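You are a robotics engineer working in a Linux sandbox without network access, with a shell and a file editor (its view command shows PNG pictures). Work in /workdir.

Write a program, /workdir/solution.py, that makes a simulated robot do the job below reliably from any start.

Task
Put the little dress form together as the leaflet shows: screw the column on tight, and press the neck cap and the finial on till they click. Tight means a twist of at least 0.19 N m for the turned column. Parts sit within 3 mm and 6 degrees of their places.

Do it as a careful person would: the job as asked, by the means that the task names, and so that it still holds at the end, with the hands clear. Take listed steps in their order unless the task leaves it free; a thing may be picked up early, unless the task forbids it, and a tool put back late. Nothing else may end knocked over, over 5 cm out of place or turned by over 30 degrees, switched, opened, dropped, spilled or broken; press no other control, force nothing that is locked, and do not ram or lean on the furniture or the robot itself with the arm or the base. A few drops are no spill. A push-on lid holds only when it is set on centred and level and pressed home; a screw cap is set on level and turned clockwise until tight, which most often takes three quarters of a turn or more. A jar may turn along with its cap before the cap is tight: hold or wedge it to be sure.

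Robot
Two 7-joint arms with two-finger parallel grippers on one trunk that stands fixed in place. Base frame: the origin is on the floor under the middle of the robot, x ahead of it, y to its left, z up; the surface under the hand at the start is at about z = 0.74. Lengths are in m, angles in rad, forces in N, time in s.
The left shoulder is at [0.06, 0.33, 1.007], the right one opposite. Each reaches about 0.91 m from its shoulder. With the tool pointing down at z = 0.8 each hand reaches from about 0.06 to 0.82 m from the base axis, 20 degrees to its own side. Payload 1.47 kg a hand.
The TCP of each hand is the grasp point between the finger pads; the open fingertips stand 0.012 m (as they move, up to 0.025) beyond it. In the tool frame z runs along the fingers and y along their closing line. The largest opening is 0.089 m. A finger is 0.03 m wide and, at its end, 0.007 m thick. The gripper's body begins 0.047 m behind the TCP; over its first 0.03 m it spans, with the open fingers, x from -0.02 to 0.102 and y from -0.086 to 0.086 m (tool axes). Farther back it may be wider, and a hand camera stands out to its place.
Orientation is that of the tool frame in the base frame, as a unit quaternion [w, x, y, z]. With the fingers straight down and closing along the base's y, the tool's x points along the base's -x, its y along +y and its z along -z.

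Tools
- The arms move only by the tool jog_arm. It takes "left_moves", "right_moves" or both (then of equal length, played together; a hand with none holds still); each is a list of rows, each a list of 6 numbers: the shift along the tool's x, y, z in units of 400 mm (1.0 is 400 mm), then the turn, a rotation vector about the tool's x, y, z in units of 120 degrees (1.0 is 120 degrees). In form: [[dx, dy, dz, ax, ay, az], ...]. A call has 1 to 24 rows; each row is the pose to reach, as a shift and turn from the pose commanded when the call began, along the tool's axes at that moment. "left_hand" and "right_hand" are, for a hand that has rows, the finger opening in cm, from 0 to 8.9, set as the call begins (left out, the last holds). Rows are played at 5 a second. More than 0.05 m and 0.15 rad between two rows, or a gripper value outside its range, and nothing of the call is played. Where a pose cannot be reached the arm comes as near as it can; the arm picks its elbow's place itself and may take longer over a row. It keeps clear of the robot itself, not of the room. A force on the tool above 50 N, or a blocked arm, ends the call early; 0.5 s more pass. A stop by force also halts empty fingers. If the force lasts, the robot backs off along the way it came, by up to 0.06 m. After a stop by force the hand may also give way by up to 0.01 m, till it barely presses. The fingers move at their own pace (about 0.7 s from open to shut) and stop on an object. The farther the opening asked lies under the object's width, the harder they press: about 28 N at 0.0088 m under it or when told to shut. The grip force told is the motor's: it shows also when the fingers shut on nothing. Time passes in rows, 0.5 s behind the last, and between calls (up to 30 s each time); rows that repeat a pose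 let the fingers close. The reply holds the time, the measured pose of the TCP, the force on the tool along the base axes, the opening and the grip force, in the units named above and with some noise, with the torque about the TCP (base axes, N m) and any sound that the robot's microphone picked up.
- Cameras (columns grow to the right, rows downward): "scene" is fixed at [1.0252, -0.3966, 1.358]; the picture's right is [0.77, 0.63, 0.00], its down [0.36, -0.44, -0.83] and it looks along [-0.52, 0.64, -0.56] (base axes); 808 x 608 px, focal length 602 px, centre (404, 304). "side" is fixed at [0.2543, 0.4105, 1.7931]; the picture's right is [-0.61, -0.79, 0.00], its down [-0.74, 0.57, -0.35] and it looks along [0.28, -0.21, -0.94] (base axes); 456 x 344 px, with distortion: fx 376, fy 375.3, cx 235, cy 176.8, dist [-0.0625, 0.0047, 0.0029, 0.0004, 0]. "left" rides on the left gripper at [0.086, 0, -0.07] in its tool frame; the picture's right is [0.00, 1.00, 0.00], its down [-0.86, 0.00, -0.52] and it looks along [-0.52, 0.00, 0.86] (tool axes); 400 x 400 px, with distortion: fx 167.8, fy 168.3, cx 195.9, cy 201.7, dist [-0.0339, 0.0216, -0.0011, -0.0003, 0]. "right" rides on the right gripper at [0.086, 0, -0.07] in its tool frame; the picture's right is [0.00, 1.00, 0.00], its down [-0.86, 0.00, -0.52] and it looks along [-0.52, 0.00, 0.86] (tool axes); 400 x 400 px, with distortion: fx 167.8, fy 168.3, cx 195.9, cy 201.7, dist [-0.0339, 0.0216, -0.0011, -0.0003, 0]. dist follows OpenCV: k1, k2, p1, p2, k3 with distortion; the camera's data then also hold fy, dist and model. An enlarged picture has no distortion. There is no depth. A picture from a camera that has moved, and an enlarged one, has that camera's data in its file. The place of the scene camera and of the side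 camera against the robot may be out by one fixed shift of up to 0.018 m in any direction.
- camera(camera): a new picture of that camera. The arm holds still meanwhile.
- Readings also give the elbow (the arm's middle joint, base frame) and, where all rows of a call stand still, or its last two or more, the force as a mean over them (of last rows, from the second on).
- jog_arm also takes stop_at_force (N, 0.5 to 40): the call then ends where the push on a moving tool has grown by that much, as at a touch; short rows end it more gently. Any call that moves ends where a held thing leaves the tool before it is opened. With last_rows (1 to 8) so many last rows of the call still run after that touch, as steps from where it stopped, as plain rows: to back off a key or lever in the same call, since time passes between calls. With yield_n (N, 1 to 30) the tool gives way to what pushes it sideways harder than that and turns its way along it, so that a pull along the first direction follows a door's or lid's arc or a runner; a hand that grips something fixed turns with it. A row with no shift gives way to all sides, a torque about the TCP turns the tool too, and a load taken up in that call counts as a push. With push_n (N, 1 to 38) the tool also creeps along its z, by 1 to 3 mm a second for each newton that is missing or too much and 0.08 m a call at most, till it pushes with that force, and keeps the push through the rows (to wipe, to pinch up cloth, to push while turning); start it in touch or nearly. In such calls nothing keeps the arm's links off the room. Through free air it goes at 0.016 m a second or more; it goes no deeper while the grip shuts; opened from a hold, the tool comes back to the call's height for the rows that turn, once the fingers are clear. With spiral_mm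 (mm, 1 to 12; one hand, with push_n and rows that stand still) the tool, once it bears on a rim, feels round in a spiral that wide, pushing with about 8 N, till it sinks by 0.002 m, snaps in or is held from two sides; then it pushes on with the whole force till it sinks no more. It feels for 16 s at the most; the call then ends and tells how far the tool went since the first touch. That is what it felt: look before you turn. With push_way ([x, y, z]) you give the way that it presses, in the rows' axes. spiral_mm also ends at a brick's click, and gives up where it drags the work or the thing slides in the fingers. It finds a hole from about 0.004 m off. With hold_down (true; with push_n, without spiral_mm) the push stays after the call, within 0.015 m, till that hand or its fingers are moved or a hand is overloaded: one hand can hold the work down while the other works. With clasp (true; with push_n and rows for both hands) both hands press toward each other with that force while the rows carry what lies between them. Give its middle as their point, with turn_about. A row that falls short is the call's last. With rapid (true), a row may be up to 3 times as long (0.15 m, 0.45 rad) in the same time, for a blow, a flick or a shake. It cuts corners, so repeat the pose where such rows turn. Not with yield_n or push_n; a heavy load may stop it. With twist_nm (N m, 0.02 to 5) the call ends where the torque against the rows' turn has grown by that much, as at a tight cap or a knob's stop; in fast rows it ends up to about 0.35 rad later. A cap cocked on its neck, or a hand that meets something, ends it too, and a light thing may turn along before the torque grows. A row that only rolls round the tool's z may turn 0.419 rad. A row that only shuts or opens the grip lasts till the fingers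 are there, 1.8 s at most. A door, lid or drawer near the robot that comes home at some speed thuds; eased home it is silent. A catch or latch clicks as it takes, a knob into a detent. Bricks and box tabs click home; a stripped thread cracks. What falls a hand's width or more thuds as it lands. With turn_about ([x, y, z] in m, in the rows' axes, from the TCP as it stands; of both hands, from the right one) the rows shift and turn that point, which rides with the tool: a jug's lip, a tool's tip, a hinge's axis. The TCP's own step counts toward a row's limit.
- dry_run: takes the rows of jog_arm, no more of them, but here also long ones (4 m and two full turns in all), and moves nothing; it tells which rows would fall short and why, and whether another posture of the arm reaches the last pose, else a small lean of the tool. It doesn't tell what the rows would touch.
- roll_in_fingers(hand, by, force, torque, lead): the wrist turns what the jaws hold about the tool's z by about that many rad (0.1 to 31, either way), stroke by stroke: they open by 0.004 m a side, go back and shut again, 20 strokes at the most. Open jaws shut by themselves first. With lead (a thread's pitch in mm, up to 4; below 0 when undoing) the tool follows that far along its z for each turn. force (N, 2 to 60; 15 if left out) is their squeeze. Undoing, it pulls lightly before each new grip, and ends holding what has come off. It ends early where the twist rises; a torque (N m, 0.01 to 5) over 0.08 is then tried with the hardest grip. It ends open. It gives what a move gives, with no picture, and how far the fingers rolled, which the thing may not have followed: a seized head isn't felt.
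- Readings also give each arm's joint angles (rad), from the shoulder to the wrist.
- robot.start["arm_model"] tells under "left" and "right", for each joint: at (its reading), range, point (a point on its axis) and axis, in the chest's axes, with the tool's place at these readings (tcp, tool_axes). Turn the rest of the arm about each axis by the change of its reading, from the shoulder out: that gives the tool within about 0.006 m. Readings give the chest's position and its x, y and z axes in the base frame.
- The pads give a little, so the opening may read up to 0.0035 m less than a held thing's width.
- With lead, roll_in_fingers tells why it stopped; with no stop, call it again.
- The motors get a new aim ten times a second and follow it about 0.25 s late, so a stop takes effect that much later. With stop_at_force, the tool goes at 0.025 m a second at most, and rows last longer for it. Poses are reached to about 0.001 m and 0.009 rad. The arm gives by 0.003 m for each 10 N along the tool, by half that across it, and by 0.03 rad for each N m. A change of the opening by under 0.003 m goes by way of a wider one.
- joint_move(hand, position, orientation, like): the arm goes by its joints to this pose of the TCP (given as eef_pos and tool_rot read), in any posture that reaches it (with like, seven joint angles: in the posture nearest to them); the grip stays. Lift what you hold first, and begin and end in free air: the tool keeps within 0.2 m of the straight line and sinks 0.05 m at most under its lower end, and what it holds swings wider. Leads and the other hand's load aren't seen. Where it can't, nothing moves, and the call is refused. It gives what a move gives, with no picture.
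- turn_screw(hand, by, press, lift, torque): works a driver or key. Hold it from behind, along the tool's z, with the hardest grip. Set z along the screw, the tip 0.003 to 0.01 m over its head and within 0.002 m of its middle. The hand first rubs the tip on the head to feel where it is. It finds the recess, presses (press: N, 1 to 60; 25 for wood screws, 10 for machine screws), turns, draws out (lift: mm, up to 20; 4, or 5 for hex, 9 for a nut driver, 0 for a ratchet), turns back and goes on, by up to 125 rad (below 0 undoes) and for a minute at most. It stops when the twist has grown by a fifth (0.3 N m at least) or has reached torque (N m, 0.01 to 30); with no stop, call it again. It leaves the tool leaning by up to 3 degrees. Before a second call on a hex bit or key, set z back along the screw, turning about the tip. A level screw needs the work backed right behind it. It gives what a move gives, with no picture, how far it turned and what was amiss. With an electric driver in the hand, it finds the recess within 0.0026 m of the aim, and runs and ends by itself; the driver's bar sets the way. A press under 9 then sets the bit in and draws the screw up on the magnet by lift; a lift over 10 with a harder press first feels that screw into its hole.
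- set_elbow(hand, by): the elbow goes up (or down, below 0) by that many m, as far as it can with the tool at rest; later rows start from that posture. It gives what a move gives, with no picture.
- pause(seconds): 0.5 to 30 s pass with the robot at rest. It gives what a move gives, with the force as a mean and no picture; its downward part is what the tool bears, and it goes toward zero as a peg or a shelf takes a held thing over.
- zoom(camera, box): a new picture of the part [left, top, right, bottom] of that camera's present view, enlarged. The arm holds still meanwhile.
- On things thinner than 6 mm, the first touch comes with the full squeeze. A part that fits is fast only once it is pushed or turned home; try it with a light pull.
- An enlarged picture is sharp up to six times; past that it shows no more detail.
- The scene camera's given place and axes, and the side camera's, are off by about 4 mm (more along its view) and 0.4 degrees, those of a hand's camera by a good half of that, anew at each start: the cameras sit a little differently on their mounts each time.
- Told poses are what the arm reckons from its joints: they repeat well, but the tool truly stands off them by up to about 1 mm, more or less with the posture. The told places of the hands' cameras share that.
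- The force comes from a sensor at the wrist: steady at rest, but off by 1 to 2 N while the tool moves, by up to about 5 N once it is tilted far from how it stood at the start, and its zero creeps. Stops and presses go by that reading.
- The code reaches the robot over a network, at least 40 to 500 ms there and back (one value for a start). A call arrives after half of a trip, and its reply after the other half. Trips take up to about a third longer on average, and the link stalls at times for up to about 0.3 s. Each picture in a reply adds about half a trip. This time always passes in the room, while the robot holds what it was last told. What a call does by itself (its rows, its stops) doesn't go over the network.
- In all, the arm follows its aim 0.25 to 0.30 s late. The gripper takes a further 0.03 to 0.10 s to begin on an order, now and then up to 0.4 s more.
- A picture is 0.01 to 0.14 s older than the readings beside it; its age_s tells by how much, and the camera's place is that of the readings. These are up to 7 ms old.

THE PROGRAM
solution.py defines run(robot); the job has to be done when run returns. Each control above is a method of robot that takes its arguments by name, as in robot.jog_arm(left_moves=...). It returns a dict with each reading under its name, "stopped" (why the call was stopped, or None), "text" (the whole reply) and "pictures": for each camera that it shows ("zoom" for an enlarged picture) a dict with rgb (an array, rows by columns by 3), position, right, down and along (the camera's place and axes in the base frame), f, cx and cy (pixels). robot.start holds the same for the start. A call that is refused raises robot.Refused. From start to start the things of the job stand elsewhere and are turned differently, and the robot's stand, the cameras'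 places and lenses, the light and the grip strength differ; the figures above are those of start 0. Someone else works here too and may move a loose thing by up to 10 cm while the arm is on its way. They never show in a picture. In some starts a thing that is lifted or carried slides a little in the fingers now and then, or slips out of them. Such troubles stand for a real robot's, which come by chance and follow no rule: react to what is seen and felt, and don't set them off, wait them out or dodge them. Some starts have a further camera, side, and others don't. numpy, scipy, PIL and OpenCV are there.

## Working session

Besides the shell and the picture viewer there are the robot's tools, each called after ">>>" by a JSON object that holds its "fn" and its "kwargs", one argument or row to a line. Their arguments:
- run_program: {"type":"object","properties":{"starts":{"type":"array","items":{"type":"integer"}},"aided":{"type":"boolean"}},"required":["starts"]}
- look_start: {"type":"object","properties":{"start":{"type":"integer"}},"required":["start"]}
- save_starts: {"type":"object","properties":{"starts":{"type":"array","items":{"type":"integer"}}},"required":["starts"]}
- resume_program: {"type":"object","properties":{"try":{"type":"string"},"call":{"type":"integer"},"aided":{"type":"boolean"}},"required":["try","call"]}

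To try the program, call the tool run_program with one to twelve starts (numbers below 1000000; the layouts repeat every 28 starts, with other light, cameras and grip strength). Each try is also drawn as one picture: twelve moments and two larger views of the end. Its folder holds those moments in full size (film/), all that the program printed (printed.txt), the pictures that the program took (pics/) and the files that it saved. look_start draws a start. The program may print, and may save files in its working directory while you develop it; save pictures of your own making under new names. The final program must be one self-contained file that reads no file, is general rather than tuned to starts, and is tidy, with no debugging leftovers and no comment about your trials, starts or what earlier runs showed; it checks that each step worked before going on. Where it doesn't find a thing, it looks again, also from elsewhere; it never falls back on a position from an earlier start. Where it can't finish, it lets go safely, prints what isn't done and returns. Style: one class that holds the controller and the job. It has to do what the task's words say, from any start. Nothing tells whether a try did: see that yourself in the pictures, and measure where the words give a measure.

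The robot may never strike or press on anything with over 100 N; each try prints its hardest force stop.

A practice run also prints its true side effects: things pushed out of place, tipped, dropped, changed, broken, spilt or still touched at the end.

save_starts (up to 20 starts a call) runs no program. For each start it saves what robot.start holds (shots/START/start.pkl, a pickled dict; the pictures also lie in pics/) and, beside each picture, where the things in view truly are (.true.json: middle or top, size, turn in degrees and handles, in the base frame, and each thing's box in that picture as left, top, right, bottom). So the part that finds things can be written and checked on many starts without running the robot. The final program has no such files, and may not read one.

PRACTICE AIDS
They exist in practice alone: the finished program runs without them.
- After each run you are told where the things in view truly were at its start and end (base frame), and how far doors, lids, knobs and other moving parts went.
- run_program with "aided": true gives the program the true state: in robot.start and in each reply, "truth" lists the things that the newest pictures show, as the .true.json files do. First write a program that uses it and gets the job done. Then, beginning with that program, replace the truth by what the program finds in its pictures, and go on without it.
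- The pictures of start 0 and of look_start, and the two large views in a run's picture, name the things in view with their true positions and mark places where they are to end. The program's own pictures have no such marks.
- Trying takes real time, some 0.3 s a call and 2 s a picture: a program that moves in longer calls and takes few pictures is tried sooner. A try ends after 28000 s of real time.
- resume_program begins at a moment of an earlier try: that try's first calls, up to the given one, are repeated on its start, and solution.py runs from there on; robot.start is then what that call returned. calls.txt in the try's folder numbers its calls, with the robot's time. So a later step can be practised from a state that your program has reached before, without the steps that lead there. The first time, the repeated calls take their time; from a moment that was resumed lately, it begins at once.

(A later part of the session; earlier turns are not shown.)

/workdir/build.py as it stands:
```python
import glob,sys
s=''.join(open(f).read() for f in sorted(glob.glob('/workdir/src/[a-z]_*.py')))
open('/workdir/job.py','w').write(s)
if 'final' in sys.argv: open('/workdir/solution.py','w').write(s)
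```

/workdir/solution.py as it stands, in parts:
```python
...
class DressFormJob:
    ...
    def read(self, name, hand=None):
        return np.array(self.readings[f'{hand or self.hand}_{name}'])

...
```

```bash
cd /workdir && cp tmp/final_v12.py solution.py; d=$(ls -d runs/*_start149 | tail -1); grep -v "joints\|wrist" $d/log.txt | sed -n '/plan lintor/,$p' | cut -c1-170
```

```text
317 t581 plan lintor right seat c1.7 tilt8 roll2 tip [-1.0 -0.4 137.8] cpu1
323 t595   recognise lintor e[0.5 -0.1 0.1] t0.2/0 y0.3 ['0.57/0', '0.56/0', '0.49/0']
323 t595 plan lintor right seat c1.4 tilt8 roll-2 tip [-1.0 -0.3 137.8] cpu0
326 t599   confirm True e[0.4 -0.1 0.1] t0.2/0 y0.2 sc0.56
336 t613   hold w23.1 f28 d [-0.6 0.1 0.6] r0.8 e[-0.1 -0.3 -1.0] t0.3/0 y-0.4 sc0.47
339 t619   foot True d [-1.5 0.1 -0.4] e[0.1 0.0 0.5] t0.2/0 y-0.2 sc0.91
339 t619   guide stepol True d [0.5 0.3 -0.1] e[0.1 -0.6 0.5] t0.2/1 sc0.85
343 t626   hold w23.1 f27 d [0.2 0.0 -0.1] r0.1 e[0.9 -0.1 -1.1] t0.2/0 y-1.2 sc0.40
343 t626   guide stepol True d [0.0 0.0 -0.1] e[0.1 -0.6 0.4] t0.2/1 sc0.00
347 t636   feel 4 True above-1.2 off [0.7 -0.6] F [-0.1 -0.7  0.8]
348 t639   roll 0.90 {} z1009.4 xy [488.5 -111.1] T 0.02 F [-0.4 -1.8  1. ] w23.1 oF [0.5 0.3 0. ]
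350 t642 plan neccap left seat c1.7 tilt7 roll-43 tip [-1.0 0.0 6.7] cpu1
357 t657   recognise neccap e[1.0 0.1 1.0] t0.0/0 ['0.96/0', '0.96/0']
357 t657 plan neccap left seat c1.4 tilt8 roll-42 tip [-0.8 0.0 8.7] cpu1
361 t664   confirm True e[0.8 0.0 1.1] t0.0/0 sc0.84
371 t678   hold w28.1 f28 d [0.1 0.1 -0.6] r0.0 e[-0.2 0.3 0.4] t0.4/3 sc0.75
374 t683   guide lintor False d [0.0 0.0 0.0] e[5.2 -11.0 0.4] t0.0/0 y49.0 sc0.06
382 t696   guide lintor False d [0.0 0.0 0.0] e[2.7 -0.3 0.4] t0.0/0 y49.0 sc0.13
389 t708   guide lintor False d [0.0 0.0 0.0] e[4.0 -1.7 0.4] t0.0/0 y49.0 sc0.09
397 t723   guide lintor False d [0.0 0.0 0.0] e[3.9 -1.7 0.4] t0.0/0 y49.0 sc0.08
404 t734   guide lintor False d [0.0 0.0 0.0] e[3.9 -1.7 0.4] t0.0/0 y49.0 sc0.08
411 t746   guide lintor False d [0.0 0.0 0.0] e[3.9 -1.7 0.4] t0.0/0 y49.0 sc0.08
419 t761   guide lintor False d [0.0 0.0 0.0] e[2.6 -0.4 0.4] t0.0/0 y49.0 sc0.13
426 t772   guide lintor False d [0.0 0.0 0.0] e[3.9 -1.7 0.4] t0.0/0 y49.0 sc0.09
433 t785   guide lintor True d [-2.9 2.0 0.4] e[1.0 0.2 0.8] t0.0/0 y48.9 sc0.35
436 t791   hold w28.1 f28 d [0.1 0.0 -0.1] r0.0 e[-0.2 0.1 0.6] t0.4/2 sc0.63
436 t791   guide lintor False d [0.0 0.0 0.0] e[1.0 0.2 0.8] t0.0/0 y48.9 sc0.16
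437 t794 Setback: the stand has shifted.
437 t794 SETBACK the stand has shifted ['advance', 'carry', 'put_on', 'line_up']
439 t802 aside [485.1 -97.5 1071.8] [585.5 2.4 1070.7] cpu0.6
448 t837 search neck cap
451 t841   found e[2.3 -0.1 0.5] t0.0/0
451 t841 plan neccap left seat c1.1 tilt0 roll3 tip [0.0 0.0 6.6] cpu0
454 t846   recognise neccap e[0.9 0.2 0.9] t0.0/0 ['0.96/0', '0.96/0']
454 t846 plan neccap left seat c1.1 tilt0 roll5 tip [0.0 0.0 6.6] cpu0
457 t850   confirm True e[0.9 0.1 1.6] t0.0/0 sc0.89
466 t863   hold w28.1 f28 d [-0.1 -0.0 0.1] r0.0 e[0.5 -0.7 1.1] t0.0/0 sc0.86
469 t869   guide lintor False d [0.0 0.0 0.0] e[1.0 0.2 0.8] t0.0/0 y48.9 sc0.24
475 t878   guide lintor False d [0.0 0.0 0.0] e[-0.3 1.5 0.8] t0.0/0 y48.9 sc0.09
481 t886   guide lintor False d [0.0 0.0 0.0] e[-0.3 1.5 0.8] t0.0/0 y48.9 sc0.13
485 t893 Setback: the stand is not as it was left.
485 t893 SETBACK the stand is not as it was left ['carry', 'put_on', 'line_up', 'find_stand']
489 t900   hold w28.1 f28 d [-0.0 -0.0 0.0] r0.0 e[0.5 -1.0 0.6] t0.3/0 sc0.85
499 t917 search linen torso
502 t922   found e[1.7 0.3 1.7] t0.4/0 y0.4
502 t922 plan lintor right seat c1.3 tilt0 roll-29 tip [0.0 0.0 137.8] cpu0
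508 t935   recognise lintor e[0.5 0.1 0.2] t0.3/0 y0.1 ['1.00/0']
508 t935 plan lintor right seat c1.1 tilt0 roll-20 tip [-0.0 -0.0 137.7] cpu0
511 t940   confirm True e[0.3 -0.1 -0.0] t0.3/0 y0.0 sc0.46
521 t954   hold w22.8 f28 d [-0.0 0.3 0.5] r0.3 e[-0.4 0.0 0.2] t0.5/0 y0.1 sc0.42
526 t965   foot True d [-1.6 0.3 -0.2] e[-0.0 -0.1 0.3] t0.2/0 y-0.3 sc0.94
526 t965   guide stepol True d [-0.6 0.2 -0.1] e[0.3 -0.6 0.2] t0.2/0 sc0.87
530 t971   hold w22.8 f28 d [0.0 -0.0 0.0] r0.2 e[-0.2 -0.3 -0.8] t0.4/0 y-0.2 sc0.41
530 t971   guide stepol True d [0.0 0.0 -0.1] e[0.3 -0.6 0.1] t0.2/0 sc0.00
534 t982   feel 4 True above-0.7 off [0.2 0.2] F [-0.3 -1.1  1.3]
537 t985   guide stepol False d [0.0 0.0 0.0] e[0.3 -0.6 0.1] t0.2/0 sc0.00
537 t985   seated lintor e[0.6 -0.0 0.1] t0.2/0 y0.2 z [0.846, 0.996]
537 t985 plan neccap left seat c1.3 tilt0 roll6 tip [0.0 0.0 6.6] cpu0
544 t999   recognise neccap e[0.5 -0.2 1.0] t0.0/0 ['0.97/0', '0.96/0']
544 t999 plan neccap left seat c1.1 tilt0 roll1 tip [0.0 0.0 6.6] cpu0
547 t1003   confirm True e[0.4 -0.2 1.5] t0.0/0 sc0.89
555 t1014   hold w28.1 f28 d [-0.0 -0.1 -0.4] r0.0 e[1.0 -0.2 1.4] t0.0/2 sc0.84
558 t1020   guide lintor True d [0.7 -0.1 0.4] e[1.1 -0.1 0.5] t0.3/0 y0.4 sc0.71
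562 t1026   hold w28.1 f28 d [0.0 -0.0 0.1] r0.0 e[0.3 0.1 0.4] t0.2/2 sc0.70
562 t1026   guide lintor True d [0.4 0.1 0.3] e[1.4 0.1 0.9] t0.4/0 y0.6 sc0.57
566 t1034   feel 4 True above1.4 off [0.4 0.0] F [0.2 1.  0.9]
567 t1037   ! jog_arm left {'stop_at_force': 18} heard: snap F [-0.3  1.6 12.7]
567 t1037   feel 18 False above-0.3 off [1.5 -0.8] F [-0.3  1.6 12.7]
571 t1043 plan brafin right seat c1.3 tilt0 roll-0 tip [0.0 0.0 12.5] cpu0
577 t1055   recognise brafin e[-0.2 -0.1 0.4] t0.0/0 ['0.91/0', '0.91/0']
577 t1055 plan brafin right seat c1.0 tilt0 roll-4 tip [0.0 0.0 12.5] cpu0
580 t1059   confirm True e[-0.1 -0.1 -0.0] t0.0/0 sc0.80
590 t1073   hold w17.5 f28 d [0.0 0.1 0.0] r0.0 e[-0.2 0.1 -0.4] t0.2/0 sc0.80
593 t1080   guide neccap True d [1.4 -1.0 -0.1] e[-0.1 -0.4 1.3] t0.0/0 sc0.87
596 t1084   hold w17.5 f28 d [0.0 -0.0 0.1] r0.0 e[0.1 -0.8 -0.2] t0.2/0 sc0.75
596 t1084   guide neccap True d [0.1 -0.0 -0.9] e[-0.0 -0.4 0.3] t0.0/0 sc0.84
600 t1091   ! jog_arm right {'stop_at_force': 4} heard: snap F [-0.6 -0.8  1.3]
600 t1091   feel 4 True above-0.2 off [-0.6 -0.1] F [-0.6 -0.8  1.3]
605 t1100 The dress form is together.
605 t1100 END placed 9 cpu73 pics 99 wall0.22 j3 0.42
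```

```bash
cd /workdir && export OMP_NUM_THREADS=1 OPENBLAS_NUM_THREADS=1 && python build.py final && cp solution.py tmp/final_v13.py && wc -l solution.py && awk 'length>120' solution.py | wc -l && python -c "import ast;ast.parse(open('solution.py').read())" && diff tmp/final_v12.py solution.py
```

```text
2309 solution.py
0
890c890
<         self.snags = Counter()   # how often there was no way to take each part
---
>         self.snags = Counter()   # how often each part could not be taken, or did not show on the stand
1964a1965
>         self.doubt(guide)
1966a1968,1975
>     def doubt(self, item):
>         """If the part that went on last is loose and keeps failing to show there, it is looked for and put on anew."""
>         self.snags[item.name] += 1
>         loose = not item.joint or item.joint == 'thread' and not self.tight
>         if self.placed > 1 and item is self.parts[self.placed - 1] and loose and self.snags[item.name] % 3 == 0:
>             self.placed -= 1
>             self.lose(item)
> 
2018c2027
<                 if not (self.held and chances):
---
>                 if not (self.held is self.parts[self.placed] and chances):
2210a2220,2232
>     def step_aside(self, item):
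>         """Shift the hand, without turning it, to where there is room to go down with the held part."""
>         tool, points = self.tool(), self.obstacles()
>         drop = Z * (TABLE + 15 * MM - apply(item.pose, item.points)[:, 2].min())
> 
>         def worth(shift):
>             way = [shifted(tool, shift * min(k, 1) + drop * max(k - 1, 0)) for k in np.linspace(0.25, 2, 8)]
>             room = self.room(self.hand, way, self.opening(), points, self.hold)
>             return room - 0.1 * length(shift) - 0.03 * self.brink(item.pose[:3, 3] + shift)
> 
>         shifts = [X * x + Y * y for x, y in product((0, -0.05, 0.05, -0.1, 0.1, -0.16, 0.16), repeat=2)]
>         self.feel(shifted(tool, max(shifts, key=worth)), 6, step=5 * MM)
> 
2212c2234
<         """Stand the held part on the mat, or else lay it down as it is held, if need be right where it is."""
---
>         """Stand the held part on the mat, or else lay it down as it is held, if need be close to where it is."""
2219a2242
>                 self.step_aside(item)
```

>>> {"fn": "run_program", "kwargs": {
  "starts": [158,159,160,161,162,163,164,165,166,167]
}}

```text
start 158: the program ran to its end; ended at 754 s after 452 calls; force stops 0; side effects: none; picture: runs/049_start158/film.png
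truly, at the start (base frame, m): studded foot middle [0.714, -0.067, 0.761], turned -173.0 degrees; cross foot middle [0.608, 0.155, 0.757], turned -130.0 degrees; brass rosette middle [0.661, 0.285, 0.752], turned 25.0 degrees; steel pole middle [0.775, 0.27, 0.794], turned -94.0 degrees; brass sleeve middle [0.734, 0.342, 0.751], turned -40.0 degrees; linen torso middle [0.834, 0.029, 0.815], turned 80.0 degrees; turned column middle [0.682, 0.003, 0.766], turned 134.0 degrees; neck cap middle [0.612, -0.173, 0.75], turned 84.0 degrees; brass finial middle [0.73, -0.203, 0.763], turned -96.0 degrees; stand parts board middle [0.709, 0.208, 0.755], turned -94.0 degrees; torso board middle [0.707, -0.26, 0.75], turned -86.0 degrees
truly, at the end (base frame, m): studded foot middle [0.607, -0.004, 0.761], turned -134.0 degrees; cross foot middle [0.607, -0.004, 0.751], turned 136.0 degrees; brass rosette middle [0.607, -0.004, 0.767], turned -14.0 degrees; steel pole middle [0.607, -0.004, 0.846], turned -119.0 degrees; brass sleeve middle [0.606, -0.004, 0.835], turned -93.0 degrees; linen torso middle [0.606, -0.005, 0.921], turned 45.0 degrees; turned column middle [0.607, -0.004, 0.798], turned 125.0 degrees; neck cap middle [0.606, -0.004, 0.996], turned 116.0 degrees; brass finial middle [0.606, -0.004, 1.014], turned -74.0 degrees
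Setback: the brass sleeve slipped out of the fingers.
The dress form is together.

start 159: the program ran to its end; ended at 717 s after 435 calls; force stops 0; side effects: none; picture: runs/049_start159/film.png
truly, at the start (base frame, m): studded foot middle [0.519, -0.069, 0.761], turned 115.0 degrees; cross foot middle [0.677, 0.093, 0.751], turned 8.0 degrees; brass rosette middle [0.801, 0.356, 0.744], turned -129.0 degrees; steel pole middle [0.712, 0.371, 0.794], turned -88.0 degrees; brass sleeve middle [0.696, 0.024, 0.751], turned -15.0 degrees; linen torso middle [0.525, 0.101, 0.815], turned 14.0 degrees; turned column middle [0.652, 0.155, 0.766], turned 65.0 degrees; neck cap middle [0.746, -0.113, 0.75], turned -30.0 degrees; brass finial middle [0.576, 0.035, 0.755], turned -166.0 degrees; stand parts board middle [0.652, 0.303, 0.755], turned -88.0 degrees
truly, at the end (base frame, m): studded foot middle [0.583, -0.069, 0.761], turned 72.0 degrees; cross foot middle [0.583, -0.069, 0.751], turned 164.0 degrees; brass rosette middle [0.583, -0.069, 0.767], turned 168.0 degrees; steel pole middle [0.583, -0.069, 0.846], turned -126.0 degrees; brass sleeve middle [0.583, -0.07, 0.835], turned -22.0 degrees; linen torso middle [0.584, -0.069, 0.921], turned 71.0 degrees; turned column middle [0.583, -0.069, 0.798], turned 22.0 degrees; neck cap middle [0.584, -0.069, 0.996], turned -62.0 degrees; brass finial middle [0.584, -0.069, 1.014], turned -92.0 degrees
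The dress form is together.

start 160: the program ran to its end; ended at 745 s after 463 calls; force stops 0; side effects: none; picture: runs/049_start160/film.png
truly, at the start (base frame, m): studded foot middle [0.479, -0.215, 0.761], turned -86.0 degrees; cross foot middle [0.594, -0.053, 0.751], turned -79.0 degrees; brass rosette middle [0.689, 0.306, 0.744], turned -163.0 degrees; steel pole middle [0.672, 0.231, 0.794], turned -90.0 degrees; brass sleeve middle [0.528, 0.259, 0.759], turned 95.0 degrees; linen torso middle [0.595, -0.224, 0.823], turned -15.0 degrees; turned column middle [0.654, 0.116, 0.774], turned -107.0 degrees; neck cap middle [0.749, -0.268, 0.75], turned -131.0 degrees; brass finial middle [0.682, -0.289, 0.763], turned 173.0 degrees; stand parts board middle [0.61, 0.165, 0.755], turned -90.0 degrees
truly, at the end (base frame, m): studded foot middle [0.576, -0.053, 0.761], turned -3.0 degrees; cross foot middle [0.576, -0.053, 0.751], turned -91.0 degrees; brass rosette middle [0.577, -0.053, 0.767], turned 143.0 degrees; steel pole middle [0.576, -0.053, 0.846], turned -113.0 degrees; brass sleeve middle [0.576, -0.052, 0.835], turned 72.0 degrees; linen torso middle [0.577, -0.053, 0.921], turned -3.0 degrees; turned column middle [0.576, -0.053, 0.798], turned -132.0 degrees; neck cap middle [0.577, -0.052, 0.996], turned -107.0 degrees; brass finial middle [0.577, -0.052, 1.014], turned -165.0 degrees
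The dress form is together.

start 161: the program ran to its end; ended at 776 s after 422 calls; force stops 0; side effects: none; picture: runs/049_start161/film.png
truly, at the start (base frame, m): studded foot middle [0.738, -0.117, 0.761], turned -147.0 degrees; cross foot middle [0.518, -0.14, 0.751], turned -136.0 degrees; brass rosette middle [0.476, -0.028, 0.744], turned 37.0 degrees; steel pole middle [0.633, 0.215, 0.794], turned -90.0 degrees; brass sleeve middle [0.699, -0.031, 0.751], turned -113.0 degrees; linen torso middle [0.541, -0.491, 0.815], turned -14.0 degrees; turned column middle [0.672, 0.015, 0.766], turned -9.0 degrees; neck cap middle [0.586, -0.409, 0.758], turned -130.0 degrees; brass finial middle [0.649, -0.243, 0.755], turned -83.0 degrees; torso board middle [0.617, -0.369, 0.75], turned -90.0 degrees; stand parts board middle [0.571, 0.149, 0.755], turned -90.0 degrees
truly, at the end (base frame, m): studded foot middle [0.569, -0.035, 0.761], turned -135.0 degrees; cross foot middle [0.569, -0.035, 0.751], turned 136.0 degrees; brass rosette middle [0.569, -0.035, 0.767], turned 42.0 degrees; steel pole middle [0.57, -0.035, 0.846], turned -114.0 degrees; brass sleeve middle [0.57, -0.035, 0.835], turned -106.0 degrees; linen torso middle [0.57, -0.035, 0.921], turned 44.0 degrees; turned column middle [0.569, -0.035, 0.798], turned 1.0 degrees; neck cap middle [0.57, -0.034, 0.996], turned 178.0 degrees; brass finial middle [0.57, -0.034, 1.014], turned -66.0 degrees
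The dress form is together.

start 162: the program ran to its end; ended at 820 s after 451 calls; force stops 0; side effects: none; picture: runs/049_start162/film.png
truly, at the start (base frame, m): studded foot middle [0.717, -0.158, 0.761], turned 149.0 degrees; cross foot middle [0.405, 0.026, 0.751], turned 89.0 degrees; brass rosette middle [0.579, 0.19, 0.752], turned -55.0 degrees; steel pole middle [0.656, 0.229, 0.794], turned -93.0 degrees; brass sleeve middle [0.538, 0.345, 0.751], turned -97.0 degrees; linen torso middle [0.446, -0.465, 0.815], turned -59.0 degrees; turned column middle [0.588, -0.115, 0.766], turned -65.0 degrees; neck cap middle [0.529, -0.1, 0.75], turned -60.0 degrees; brass finial middle [0.456, -0.35, 0.755], turned 28.0 degrees; torso board middle [0.557, -0.298, 0.75], turned -88.0 degrees; stand parts board middle [0.591, 0.166, 0.755], turned -93.0 degrees
truly, at the end (base frame, m): studded foot middle [0.584, -0.013, 0.761], turned -138.0 degrees; cross foot middle [0.584, -0.013, 0.751], turned -46.0 degrees; brass rosette middle [0.584, -0.012, 0.767], turned -82.0 degrees; steel pole middle [0.584, -0.013, 0.846], turned -106.0 degrees; brass sleeve middle [0.584, -0.013, 0.835], turned -113.0 degrees; linen torso middle [0.585, -0.014, 0.921], turned 42.0 degrees; turned column middle [0.584, -0.013, 0.798], turned -67.0 degrees; neck cap middle [0.585, -0.013, 0.996], turned -136.0 degrees; brass finial middle [0.585, -0.013, 1.014], turned 65.0 degrees
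Setback: the turned column is not where it was seen.
Setback: the brass sleeve slipped out of the fingers.
The dress form is together.

start 163: the program ran to its end; ended at 773 s after 462 calls; force stops 0; side effects: none; picture: runs/049_start163/film.png
truly, at the start (base frame, m): studded foot middle [0.73, -0.059, 0.761], turned 96.0 degrees; cross foot middle [0.708, 0.375, 0.751], turned -34.0 degrees; brass rosette middle [0.57, 0.085, 0.744], turned 2.0 degrees; steel pole middle [0.722, 0.281, 0.794], turned -90.0 degrees; brass sleeve middle [0.622, -0.03, 0.751], turned 47.0 degrees; linen torso middle [0.549, -0.008, 0.815], turned -99.0 degrees; turned column middle [0.676, 0.001, 0.766], turned 146.0 degrees; neck cap middle [0.739, -0.298, 0.75], turned -62.0 degrees; brass finial middle [0.645, -0.166, 0.763], turned 86.0 degrees; stand parts board middle [0.66, 0.215, 0.755], turned -90.0 degrees; torso board middle [0.659, -0.254, 0.75], turned -100.0 degrees; leaflet middle [0.942, 0.336, 0.873], turned -87.0 degrees
truly, at the end (base frame, m): studded foot middle [0.561, -0.02, 0.761], turned 43.0 degrees; cross foot middle [0.561, -0.02, 0.751], turned -45.0 degrees; brass rosette middle [0.561, -0.02, 0.767], turned 45.0 degrees; steel pole middle [0.562, -0.02, 0.846], turned -110.0 degrees; brass sleeve middle [0.562, -0.02, 0.835], turned -10.0 degrees; linen torso middle [0.562, -0.02, 0.921], turned -139.0 degrees; turned column middle [0.561, -0.02, 0.798], turned 131.0 degrees; neck cap middle [0.563, -0.02, 0.996], turned -20.0 degrees; brass finial middle [0.563, -0.02, 1.014], turned 103.0 degrees
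Setback: the cross foot is not where it was seen.
The dress form is together.

start 164: the program ran to its end; ended at 695 s after 411 calls; force stops 0; side effects: none; picture: runs/049_start164/film.png
truly, at the start (base frame, m): studded foot middle [0.566, 0.05, 0.761], turned 0.0 degrees; cross foot middle [0.479, 0.256, 0.758], turned 160.0 degrees; brass rosette middle [0.7, 0.193, 0.744], turned -73.0 degrees; steel pole middle [0.612, 0.258, 0.794], turned -107.0 degrees; brass sleeve middle [0.677, 0.046, 0.751], turned 157.0 degrees; linen torso middle [0.565, -0.395, 0.815], turned -118.0 degrees; turned column middle [0.519, 0.129, 0.774], turned -48.0 degrees; neck cap middle [0.453, -0.137, 0.75], turned -149.0 degrees; brass finial middle [0.598, -0.143, 0.755], turned 91.0 degrees; torso board middle [0.57, -0.255, 0.75], turned -90.0 degrees; stand parts board middle [0.534, 0.213, 0.755], turned -107.0 degrees
truly, at the end (base frame, m): studded foot middle [0.525, -0.002, 0.761], turned 12.0 degrees; cross foot middle [0.525, -0.002, 0.751], turned 104.0 degrees; brass rosette middle [0.525, -0.002, 0.767], turned -76.0 degrees; steel pole middle [0.524, -0.002, 0.846], turned -133.0 degrees; brass sleeve middle [0.524, -0.002, 0.835], turned 159.0 degrees; linen torso middle [0.525, -0.002, 0.921], turned 12.0 degrees; turned column middle [0.525, -0.002, 0.798], turned -76.0 degrees; neck cap middle [0.525, -0.002, 0.996], turned -141.0 degrees; brass finial middle [0.525, -0.002, 1.014], turned 117.0 degrees
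The dress form is together.

start 165: the program ran to its end; ended at 671 s after 399 calls; force stops 0; side effects: none; picture: runs/049_start165/film.png
truly, at the start (base frame, m): studded foot middle [0.576, 0.005, 0.761], turned 87.0 degrees; cross foot middle [0.709, 0.011, 0.751], turned 5.0 degrees; brass rosette middle [0.464, 0.226, 0.744], turned 101.0 degrees; steel pole middle [0.672, 0.281, 0.794], turned -90.0 degrees; brass sleeve middle [0.469, 0.02, 0.751], turned -28.0 degrees; linen torso middle [0.514, -0.156, 0.818], turned -69.0 degrees; turned column middle [0.685, 0.378, 0.766], turned -143.0 degrees; neck cap middle [0.702, -0.125, 0.75], turned -146.0 degrees; brass finial middle [0.483, -0.305, 0.755], turned 142.0 degrees; torso board middle [0.625, -0.26, 0.75], turned -87.0 degrees; stand parts board middle [0.61, 0.215, 0.755], turned -90.0 degrees
truly, at the end (base frame, m): studded foot middle [0.552, 0.012, 0.761], turned -137.0 degrees; cross foot middle [0.552, 0.012, 0.751], turned -45.0 degrees; brass rosette middle [0.552, 0.013, 0.767], turned 56.0 degrees; steel pole middle [0.553, 0.012, 0.846], turned -112.0 degrees; brass sleeve middle [0.553, 0.012, 0.835], turned -16.0 degrees; linen torso middle [0.553, 0.012, 0.921], turned -138.0 degrees; turned column middle [0.552, 0.012, 0.798], turned 164.0 degrees; neck cap middle [0.553, 0.012, 0.996], turned -132.0 degrees; brass finial middle [0.553, 0.012, 1.014], turned 177.0 degrees
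The dress form is together.

start 166: the program ran to its end; ended at 790 s after 467 calls; force stops 0; side effects: none; picture: runs/049_start166/film.png
truly, at the start (base frame, m): studded foot middle [0.481, -0.124, 0.761], turned -64.0 degrees; cross foot middle [0.7, 0.424, 0.751], turned -162.0 degrees; brass rosette middle [0.57, 0.209, 0.752], turned 87.0 degrees; steel pole middle [0.691, 0.328, 0.794], turned -88.0 degrees; brass sleeve middle [0.477, 0.265, 0.751], turned -107.0 degrees; linen torso middle [0.8, -0.15, 0.815], turned -116.0 degrees; turned column middle [0.644, -0.05, 0.766], turned -35.0 degrees; neck cap middle [0.704, 0.083, 0.75], turned -29.0 degrees; brass finial middle [0.717, -0.024, 0.755], turned -82.0 degrees; stand parts board middle [0.632, 0.26, 0.755], turned -88.0 degrees; torso board middle [0.62, -0.205, 0.75], turned -90.0 degrees
truly, at the end (base frame, m): studded foot middle [0.533, -0.094, 0.761], turned -1.0 degrees; cross foot middle [0.533, -0.094, 0.751], turned 90.0 degrees; brass rosette middle [0.532, -0.094, 0.767], turned 57.0 degrees; steel pole middle [0.533, -0.095, 0.846], turned -133.0 degrees; brass sleeve middle [0.533, -0.095, 0.835], turned -146.0 degrees; linen torso middle [0.533, -0.095, 0.921], turned 179.0 degrees; turned column middle [0.533, -0.094, 0.798], turned -54.0 degrees; neck cap middle [0.533, -0.096, 0.996], turned -59.0 degrees; brass finial middle [0.533, -0.096, 1.014], turned -97.0 degrees
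Setback: the fingers did not close on the brass rosette as they should.
Setback: the brass rosette is not where it was seen.
The dress form is together.

start 167: the program ran to its end; ended at 848 s after 405 calls; force stops 0; side effects: none; picture: runs/049_start167/film.png
truly, at the start (base frame, m): studded foot middle [0.593, 0.085, 0.761], turned -13.0 degrees; cross foot middle [0.694, 0.023, 0.751], turned -179.0 degrees; brass rosette middle [0.522, 0.15, 0.744], turned 45.0 degrees; steel pole middle [0.613, 0.364, 0.794], turned -92.0 degrees; brass sleeve middle [0.391, 0.074, 0.751], turned -172.0 degrees; linen torso middle [0.508, -0.065, 0.815], turned 19.0 degrees; turned column middle [0.697, 0.308, 0.766], turned -38.0 degrees; neck cap middle [0.503, -0.232, 0.758], turned 39.0 degrees; brass finial middle [0.641, -0.085, 0.755], turned 4.0 degrees; stand parts board middle [0.549, 0.3, 0.755], turned -92.0 degrees; leaflet middle [0.865, 0.337, 0.873], turned -79.0 degrees; torso board middle [0.572, -0.228, 0.75], turned -83.0 degrees
truly, at the end (base frame, m): studded foot middle [0.52, 0.075, 0.761], turned 42.0 degrees; cross foot middle [0.52, 0.075, 0.751], turned 135.0 degrees; brass rosette middle [0.52, 0.076, 0.767], turned 83.0 degrees; steel pole middle [0.52, 0.075, 0.846], turned -132.0 degrees; brass sleeve middle [0.52, 0.075, 0.835], turned -163.0 degrees; linen torso middle [0.52, 0.075, 0.921], turned 43.0 degrees; turned column middle [0.52, 0.075, 0.798], turned -87.0 degrees; neck cap middle [0.519, 0.075, 0.996], turned 75.0 degrees; brass finial middle [0.519, 0.075, 1.014], turned 31.0 degrees
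The dress form is together.
```

```bash
cd /workdir && ls runs/049_start158 runs/049_start158/film | head -50 && for s in 158 159 160 161 162 163 164 165 166 167; do echo "== $s"; grep -i -E "click|twist|tight|crack|thud" runs/049_start$s/calls.txt | cut -c1-260 | tail -8; done
```

```text
runs/049_start158:
calls.txt
film
film.png
pics
printed.txt
solution.py

runs/049_start158/film:
00_0s.png
01_31s.png
02_54s.png
03_117s.png
04_147s.png
05_185s.png
06_232s.png
07_288s.png
08_360s.png
09_499s.png
10_615s.png
11_754s.png
== 158
== 159
== 160
== 161
== 162
== 163
== 164
== 165
== 166
== 167
```

View /workdir/runs/049_start158/film.png

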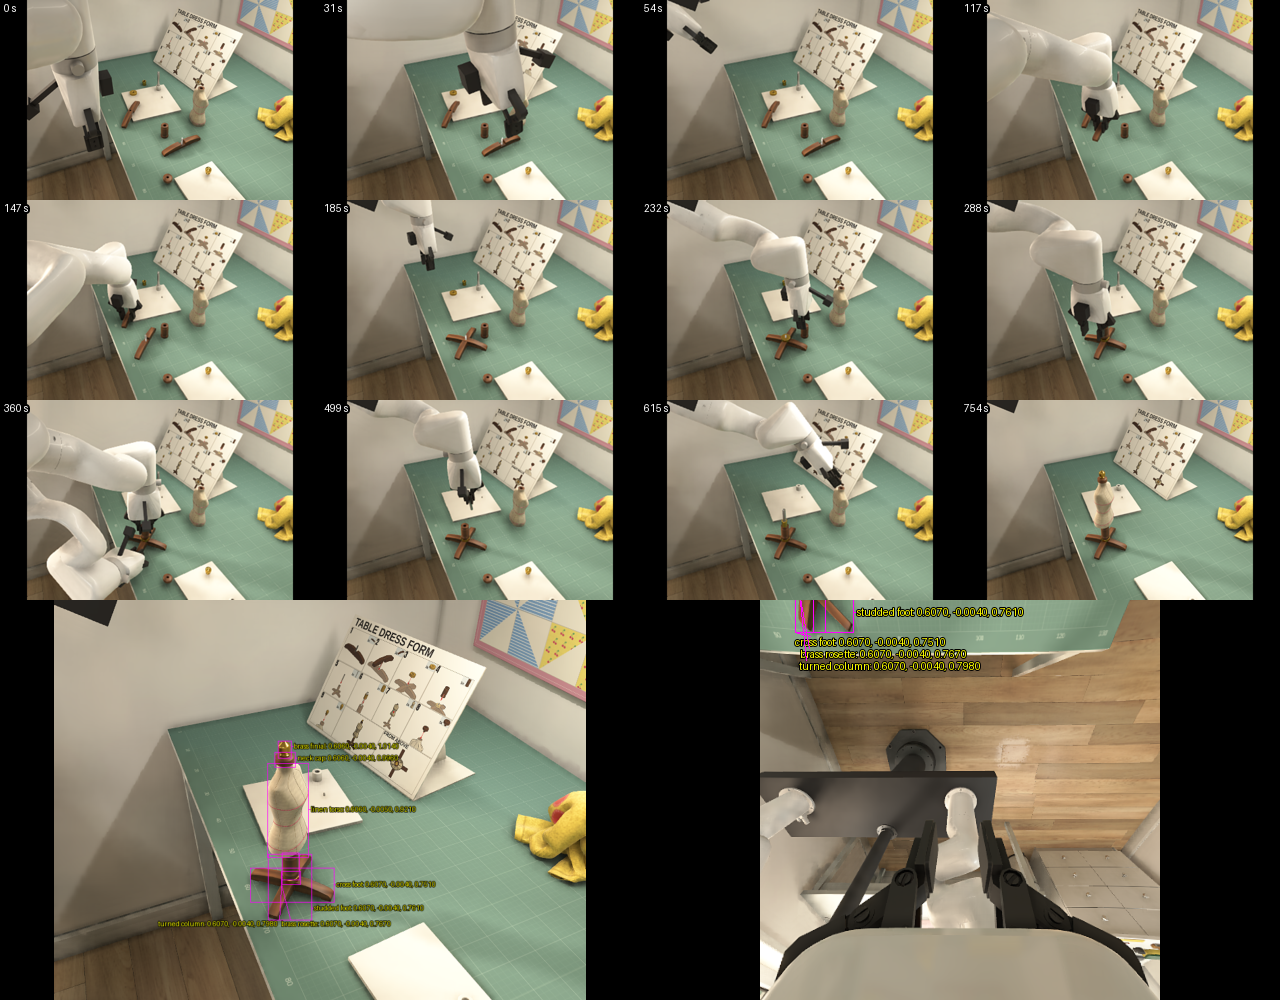

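```bash
cd /workdir && sed -n 1985,2309p solution.py
```

```text
            head = guide.points[guide.points[:, 2] > guide.high[2] - 0.042]
            view = self.look(np.vstack([apply(item.pose, item.points), apply(guide.pose, head)]), 8 * MM)
            self.measure_hold(view)
            view.hand[-1].pose = item.pose
            if not (self.find_foot([above, view], 2 * MM) if guide is foot else self.find_guide(guide, [above, view])):
                raise Setback('the stand has shifted')
            goal = self.seat_of(item, heading(foot.pose[:3, 0]) + way)
            if length(item.pose[:3, 3] - goal[:3, 3] - rise) < 4 * MM and lean_of(item.pose) < 3 * DEG:
                break
            self.move(shifted(goal, rise) @ inverse(self.hold), step=0.01)
        return goal

    def lower(self, goal):
        """Lower the held part onto its seat, feeling round for the way in if it meets the rim."""
        item = self.held
        depth, aside = item.mouth - item.seat, unit(self.tool()[:3, 1] * (1, 1, 0))
        for x, y in ((0, 0), (1.8, 0), (-1.8, 0), (0, 1.8), (0, -1.8),
                     (3.2, 1.8), (-3.2, -1.8), (-3.2, 1.8), (3.2, -1.8)):
            tool = shifted(goal, (x * np.cross(Z, aside) + y * aside) * MM) @ inverse(self.hold)
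            self.move_exactly(shifted(tool, Z * (depth + 4 * MM)))
            bottom = shifted(tool, -Z * 8 * MM)
            self.feel(bottom, 4)
            if self.above(goal) > depth - 3.2 * MM:
                with suppress(Setback):
                    self.check_hold()   # a part that has slid down in the fingers is lower than it seems
            if self.above(goal) < depth - 3.2 * MM:
                break
            self.move(shifted(self.tool(), Z * (depth + 4 * MM - self.above(goal))))
        else:
            raise Setback(f'the {item.name} does not go on')
        for force in (7, 11):
            if self.above(goal) > (5.5 * MM if item.joint else 1.5 * MM):
                self.feel(bottom, force, step=1.5 * MM)

    def put_on(self):
        """Take the held part to the stand and lower it there, with a fresh look if it does not go on."""
        for chances in (2, 1, 0):
            try:
                return self.lower(self.line_up())
            except Setback:
                if self.held:
                    self.move(shifted(self.tool(), Z * (LIFT + (self.held.mouth - self.held.seat) / 2)))
                if not (self.held is self.parts[self.placed] and chances):
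                    raise

    def check_seated(self, item):
        """See that a part that has been let go sits where it should."""
        guide = self.parts[item.guide or 0]
        view = self.look(np.vstack([apply(other.pose, other.points) for other in (item, guide)]), 10 * MM)
        if item is not guide:
            self.find_guide(guide, [view])
            item.pose = self.seat_of(item, heading(item.pose[:3, 0]))
        spread = (3, 3, 0.5) if item is guide else (0.7, 0.7, 3)
        result = fit(item, item.pose, [view], leeway(spread, (0.3, 0.3, 3)), self.known(), 3 * MM)
        raised, item.pose = (result.pose - item.pose)[2, 3], result.pose
        if result.score < 0.35 or not (item is guide or self.sits(item)):
            self.lose(item)
            raise Setback(f'the {item.name} does not sit right')
        item.pose = shifted(item.pose, -Z * raised)

    # ------------------------------------------------------------ fastening

    def press(self):
        """Press the held part home, and ease off; one that does not click is lifted off again."""
        item = self.held
        for force in (18, 28):
            if 'snap' not in self.heard:
                self.feel(shifted(self.tool(), -Z * (3 + 0.45 * force) * MM), force, step=MM)
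        if 'snap' not in self.heard:
            self.move(shifted(self.tool(), Z * (item.mouth - item.seat + LIFT)), step=0.01)
            raise Setback(f'the {item.name} did not click')
        self.held = None
        with suppress(Setback):
            self.move(shifted(self.tool(), Z * 0.25 * MM * max(self.read('wrist_force')[2] - 2, 0)))
            self.straighten(item)

    def straighten(self, top):
        """The pole has some play: if the form leans, bring the part at its top back over its feet."""
        lean = (self.parts[0].pose - top.pose)[:3, 3] * (1, 1, 0)
        if 2 * MM < length(lean) < 8 * MM:
            self.move(shifted(self.tool(), lean), step=MM)
            for item in self.parts[6:self.placed]:
                item.pose = shifted(item.pose, lean)

    def round_column(self, hand, angle=0):
        """A hand's pose, upright round the column, at an angle from the middle of its roll."""
        place = apply(self.parts[3].pose, Z * (22 * MM + finger_reach(self.parts[3].width)))
        return aimed(place, heading(place - self.shoulders[hand]) - angle)

    def steadying_grasp(self, hands=tuple(SIDES), without=()):
        """The best grasp on a foot that leaves the other hand room to turn the column; None if there is none."""
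        grasps = []
        for turner, holder in permutations(SIDES):
            tool, shoulder = self.round_column(turner), self.shoulders[turner]
            if holder in hands and np.isfinite(strain(backed(tool, STANDOFF), shoulder)):
                wrist = wrist_of(tool, shoulder)
                arm = make_arm(tool, None, wrist, elbow_of(wrist, shoulder))
                grasps += [self.grasp(foot, None, hands=[holder], things=self.known(foot, *without) + arm)
                           for foot in self.parts[:2]]
        return cheapest(grasps)

    def hold_stand(self):
        """Take hold of a foot, if there is room for that or can be made; tells whether it is held."""
        column, grasp = self.parts[3], self.steadying_grasp()
        if not grasp:
            for other in self.neighbours(column):
                if grasp := self.steadying_grasp(without=[other]):
                    self.make_way(other, grasp)
            return False
        self.use(grasp.hand)
        self.find_stand(column, grasp.tool)
        grasp = self.steadying_grasp([self.hand])
        if not grasp:
            raise Setback('the stand has turned')
        self.travel(backed(grasp.tool, STANDOFF), grasp.item.width + SLACK)
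        self.close_on(grasp.item, grasp.tool)
        return True

    def free_sector(self):
        """The widest range of angles through which the hand may roll round the column, and one to come and go at."""
        points, width = cloud_of(self.known(*self.parts[:self.placed])), self.parts[3].width + SLACK
        angles = np.arange(-24, 25) * 0.1
        free = [self.room(self.hand, [self.round_column(self.hand, angle)], width, points) > 7 * MM for angle in angles]
        first, end = max(np.flatnonzero(np.diff(np.r_[0, free, 0])).reshape(-1, 2), key=np.ptp, default=(0, 0))
        if end - first < 6:
            raise Setback('there is no room to turn the column')
        tools = [self.round_column(self.hand, angle) for angle in angles[first:end]]
        rooms = [self.room(self.hand, [backed(tool, 0.03 * k) for k in range(4)], width, points) for tool in tools]
        return angles[first], angles[end - 1], angles[first + np.argmax(rooms - 3 * MM * abs(angles[first:end]))]

    def stroke(self, end, twists, enough, push):
        """Turn the column on till the hand has this yaw; once it is snug, go in small steps and note each twist.

        Tells whether the twist has been enough twice.
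        """
        zero, steps, tight = self.read('wrist_torque')[2], 6 * bool(twists), False
        while (left := self.stance()[5] - end) > 0.04 and steps < 22 and not tight:
            if steps:
                self.roll(0.04, 0.03, **push)
                twist = abs(self.read('wrist_torque')[2] - zero)
                twists += [twist] * bool(twist > 0.07)
                steps, tight = steps + (1 if twist > 0.07 else -1), np.greater_equal(twists, enough).sum() > 1
            else:
                steps = 6 * bool(self.roll(min(left, 1.9), 0.08, twist_nm=0.08, **push))
        if push:
            self.roll(0, push_n=1)
        return tight

    def turn_tight(self, push):
        """Turn the column, stroke by stroke, till it is tight; a smaller margin will do if the fingers slip."""
        column, (back, on, start) = self.parts[3], self.free_sector()
        above = self.find_stand(column, self.round_column(self.hand, start))
        self.travel(backed(self.round_column(self.hand, start), STANDOFF), column.width + SLACK)
        self.find_guide(column, [above, self.look(apply(column.pose, column.points), 8 * MM)])
        self.close_on(column, self.round_column(self.hand, start))
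        middle, run, stalls, twists = self.stance()[5] + start, 0, 0, []
        while not self.stroke(middle - on, twists, max(TIGHT - 0.006 * stalls, 0.2), push):
            run, stalls = run + on - back, stalls + (max(twists, default=0) > 0.15)
            if run > 50 or stalls > 8:
                raise Setback('the column does not get tight')
            self.set_fingers(column.width + 10 * MM)
            self.roll(self.stance()[5] - middle + back)
            self.set_fingers(0)
        self.tight, column.pose = True, self.seat_of(column, 0)
        self.set_fingers(column.width + SLACK)
        self.roll(self.stance()[5] - middle + start)
        self.move(backed(self.tool(), STANDOFF), step=0.015)

    def screw(self):
        """Screw the column tight while the other hand holds a foot or, failing that, while pressing the stand down."""
        if self.hold_stand():
            with self.other_hand_at_work():
                self.turn_tight({})
                self.park()
            self.let_go(self.parts[0])
        else:
            self.use(min(SIDES, key=lambda hand: length(self.shoulders[hand] - self.site[:3, 3])))
            self.turn_tight({'push_n': 22})

    def finish(self):
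        """Let go of the part that has been lowered onto the stand, once it has clicked if it should."""
        item = self.held
        if item.joint == 'snap':
            self.press()
        seat = self.seat_of(item, heading(item.pose[:3, 0]))
        item.pose = shifted(seat, Z * self.above(seat)) if item.joint == 'thread' else seat
        self.placed += bool(item.joint)
        self.let_go(item)
        if not item.joint:
            self.check_seated(item)
            self.placed += 1

    # ------------------------------------------------------------ the whole

    def carry(self, item, to_seat):
        """Take a part one stage on: to its seat, or to a place on the mat."""
        if self.sits(item) and item.joint != 'snap':
            self.placed += 1
            return
        grasp = self.approach(item, to_seat)
        if not grasp:
            return
        sitting = self.sits(item)
        self.take(grasp)
        if sitting:
            return self.finish()
        self.heard = ''
        self.lift()
        if grasp.aim.kind != 'seat':
            self.set_down(self.hand_over(grasp.aim) if grasp.aim.kind == 'air' else grasp.aim)
        elif item.guide is None:
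            self.set_down(grasp.aim)
            self.check_seated(item)
            self.placed += 1
        else:
            self.put_on()
            self.finish()

    def start_stand(self):
        """Choose and clear a site, and put the studded foot there."""
        foot = self.parts[0]
        in_the_way = self.choose_site()
        if in_the_way:
            self.carry(in_the_way[0], to_seat=False)
        elif length((self.site - foot.pose)[:2, 3]) > MM or lean_of(foot.pose) > 1.5 * DEG:
            self.carry(foot, to_seat=True)
        else:
            self.placed = 1

    def draw_back(self):
        self.held = None
        self.set_fingers(self.opening() + 10 * MM)
        self.feel(backed(self.tool(), STANDOFF), 12, step=5 * MM)
        self.feel(shifted(self.tool(), Z * 15 * MM), 8, step=5 * MM)

    def step_aside(self, item):
        """Shift the hand, without turning it, to where there is room to go down with the held part."""
        tool, points = self.tool(), self.obstacles()
        drop = Z * (TABLE + 15 * MM - apply(item.pose, item.points)[:, 2].min())

        def worth(shift):
            way = [shifted(tool, shift * min(k, 1) + drop * max(k - 1, 0)) for k in np.linspace(0.25, 2, 8)]
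            room = self.room(self.hand, way, self.opening(), points, self.hold)
            return room - 0.1 * length(shift) - 0.03 * self.brink(item.pose[:3, 3] + shift)

        shifts = [X * x + Y * y for x, y in product((0, -0.05, 0.05, -0.1, 0.1, -0.16, 0.16), repeat=2)]
        self.feel(shifted(tool, max(shifts, key=worth)), 6, step=5 * MM)

    def put_down_somehow(self, item):
        """Stand the held part on the mat, or else lay it down as it is held, if need be close to where it is."""
        with suppress(Setback):
            return self.set_down(self.aim_aside(item))
        with suppress(Setback):
            if self.held:
                self.set_down(self.aim_aside(item, [item.pose[:3, :3]]))
        with suppress(Setback):
            if self.held:
                self.step_aside(item)
                self.feel(shifted(self.tool(), Z * (TABLE - apply(item.pose, item.points)[:, 2].min())), 3)
        self.held = None
        if item.pose is not None:
            self.lose(item)

    def recover(self):
        """After a setback: put down what is held, open the hands and draw them back."""
        both = not self.resting(self.other_hand())
        if both:
            with self.other_hand_at_work(), suppress(Setback):
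                self.draw_back()
        if self.held:
            self.put_down_somehow(self.held)
        with suppress(Setback):
            self.draw_back()
            self.call('pause', seconds=1)
        for hand in 2 * self.hands() if both else ():
            self.hand = hand
            with suppress(Setback):
                self.park()

    def get_ready(self):
        for hand in SIDES:
            self.hand = hand
            goal = frame(self.rest_of(hand)[:3, 3], self.tool()[:3, :3])
            self.go_by_joints(goal, self.plain_way(goal)[0])
        for hand in SIDES:
            self.hand = hand
            self.park()

    def advance(self):
        if all(item.pose is None for item in self.parts):
            self.get_ready()
            self.survey()
        elif self.missing:
            item = self.missing.pop()
            if item.pose is None:
                self.search(item)
        elif self.placed == 4 and not self.tight:
            self.screw()
        elif self.parts[self.placed].pose is None:
            self.search(self.parts[self.placed])
        elif self.placed:
            self.carry(self.parts[self.placed], to_seat=True)
        else:
            self.start_stand()

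    def assemble(self):
        tries = Counter()
        while self.placed < len(self.parts) and tries[self.placed, self.tight] < 24:
            stage = self.placed, self.tight
            tries[stage] += 1
            try:
                self.advance()
            except (Setback, LookupError, TypeError, ValueError, cv2.error) as setback:
                print(f'Setback: {setback}.')
                tries[stage] += tries[stage, str(setback)]
                tries[stage, str(setback)] += 1
                self.recover()
        with suppress(Setback):
            self.park()
        left = ['screwing the column tight'] * (not self.tight) + [item.name for item in self.parts[self.placed:]]
        print(f'Not done: {", ".join(left)}.' if left else 'The dress form is together.')


def run(robot):
    DressFormJob(robot).assemble()
```

```bash
cd /workdir && python - <<'E'
import glob
from PIL import Image, ImageDraw
W,H=400,300
sheet=Image.new('RGB',(W*4,H*3))
for i,s in enumerate(range(158,168)):
    f=sorted(glob.glob(f'runs/049_start{s}/film/*.png'))[-1]
    im=Image.open(f).convert('RGB'); im.thumbnail((W,H))
    ImageDraw.Draw(im).text((4,4),str(s),fill=(255,255,0))
    sheet.paste(im,(W*(i%4),H*(i//4)))
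sheet.save('tmp/ends_049.png')
E
for s in 158 159 160 161 162 163 164 165 166 167; do cmp -s solution.py runs/049_start$s/solution.py && echo "$s same file"; done
head -3 runs/049_start158/calls.txt | cut -c1-200
echo ---; sed -n 1,40p solution.py
echo ---; grep -n -E "open\(|pickle|truth|\.save|imwrite|np\.load|print\(|^class |^def run|TIGHT *=|'snap' " solution.py; grep -n "self.heard" solution.py
```

```text
158 same file
159 same file
160 same file
161 same file
162 same file
163 same file
164 same file
165 same file
166 same file
167 same file
1 2.3 s joint_move
2 4.6 s joint_move
3 9.7 s jog_arm
---
"""Put the table dress form together as its leaflet shows.

Every thing is modelled as a union of convex pieces. The hand cameras find the
parts by fitting those models to outlines in their pictures, and the same models
keep the hands clear of what stands about. Each part is picked up, measured in
the fingers, brought over its place and lowered by feel.
"""
from collections import Counter
from contextlib import contextmanager, suppress
from functools import lru_cache
from itertools import permutations, product
from types import SimpleNamespace as Record

import cv2
import numpy as np
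from scipy.optimize import least_squares
from scipy.spatial import ConvexHull
from scipy.spatial.transform import Rotation

MM = 0.001
DEG = np.pi / 180
TABLE = 0.74
BOARD = 8 * MM
X, Y, Z = np.eye(3)


# ---------------------------------------------------------------- poses

def frame(place=(0, 0, 0), axes=np.eye(3)):
    pose = np.eye(4)
    pose[:3, :3], pose[:3, 3] = axes, place
    return pose


def turn(vector):
    return Rotation.from_rotvec(vector).as_matrix()


def turn_of(axes):
    return Rotation.from_matrix(axes[:3, :3]).as_rotvec()
---
695:TIGHT = 0.23         # the twist aimed at for the column, in N m
863:class DressFormJob:
1272:        keep = 0.135 if item.stuff == 'linen' else 0.1 if item.joint == 'snap' else 0.06
1309:            cost += trouble + ramp(too_near, -25 * MM, 0) + (too_near > 0) * (2.5 if item.joint == 'snap' else 1.5)
2051:            if 'snap' not in self.heard:
2053:        if 'snap' not in self.heard:
2298:                print(f'Setback: {setback}.')
2305:        print(f'Not done: {", ".join(left)}.' if left else 'The dress form is together.')
2308:def run(robot):
868:        self.robot, self.readings, self.heard = robot, dict(start), ''
900:        self.heard += ''.join(line for line in reply['text'].splitlines() if 'heard' in line)
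2051:            if 'snap' not in self.heard:
2053:        if 'snap' not in self.heard:
2191:        self.heard = ''
```

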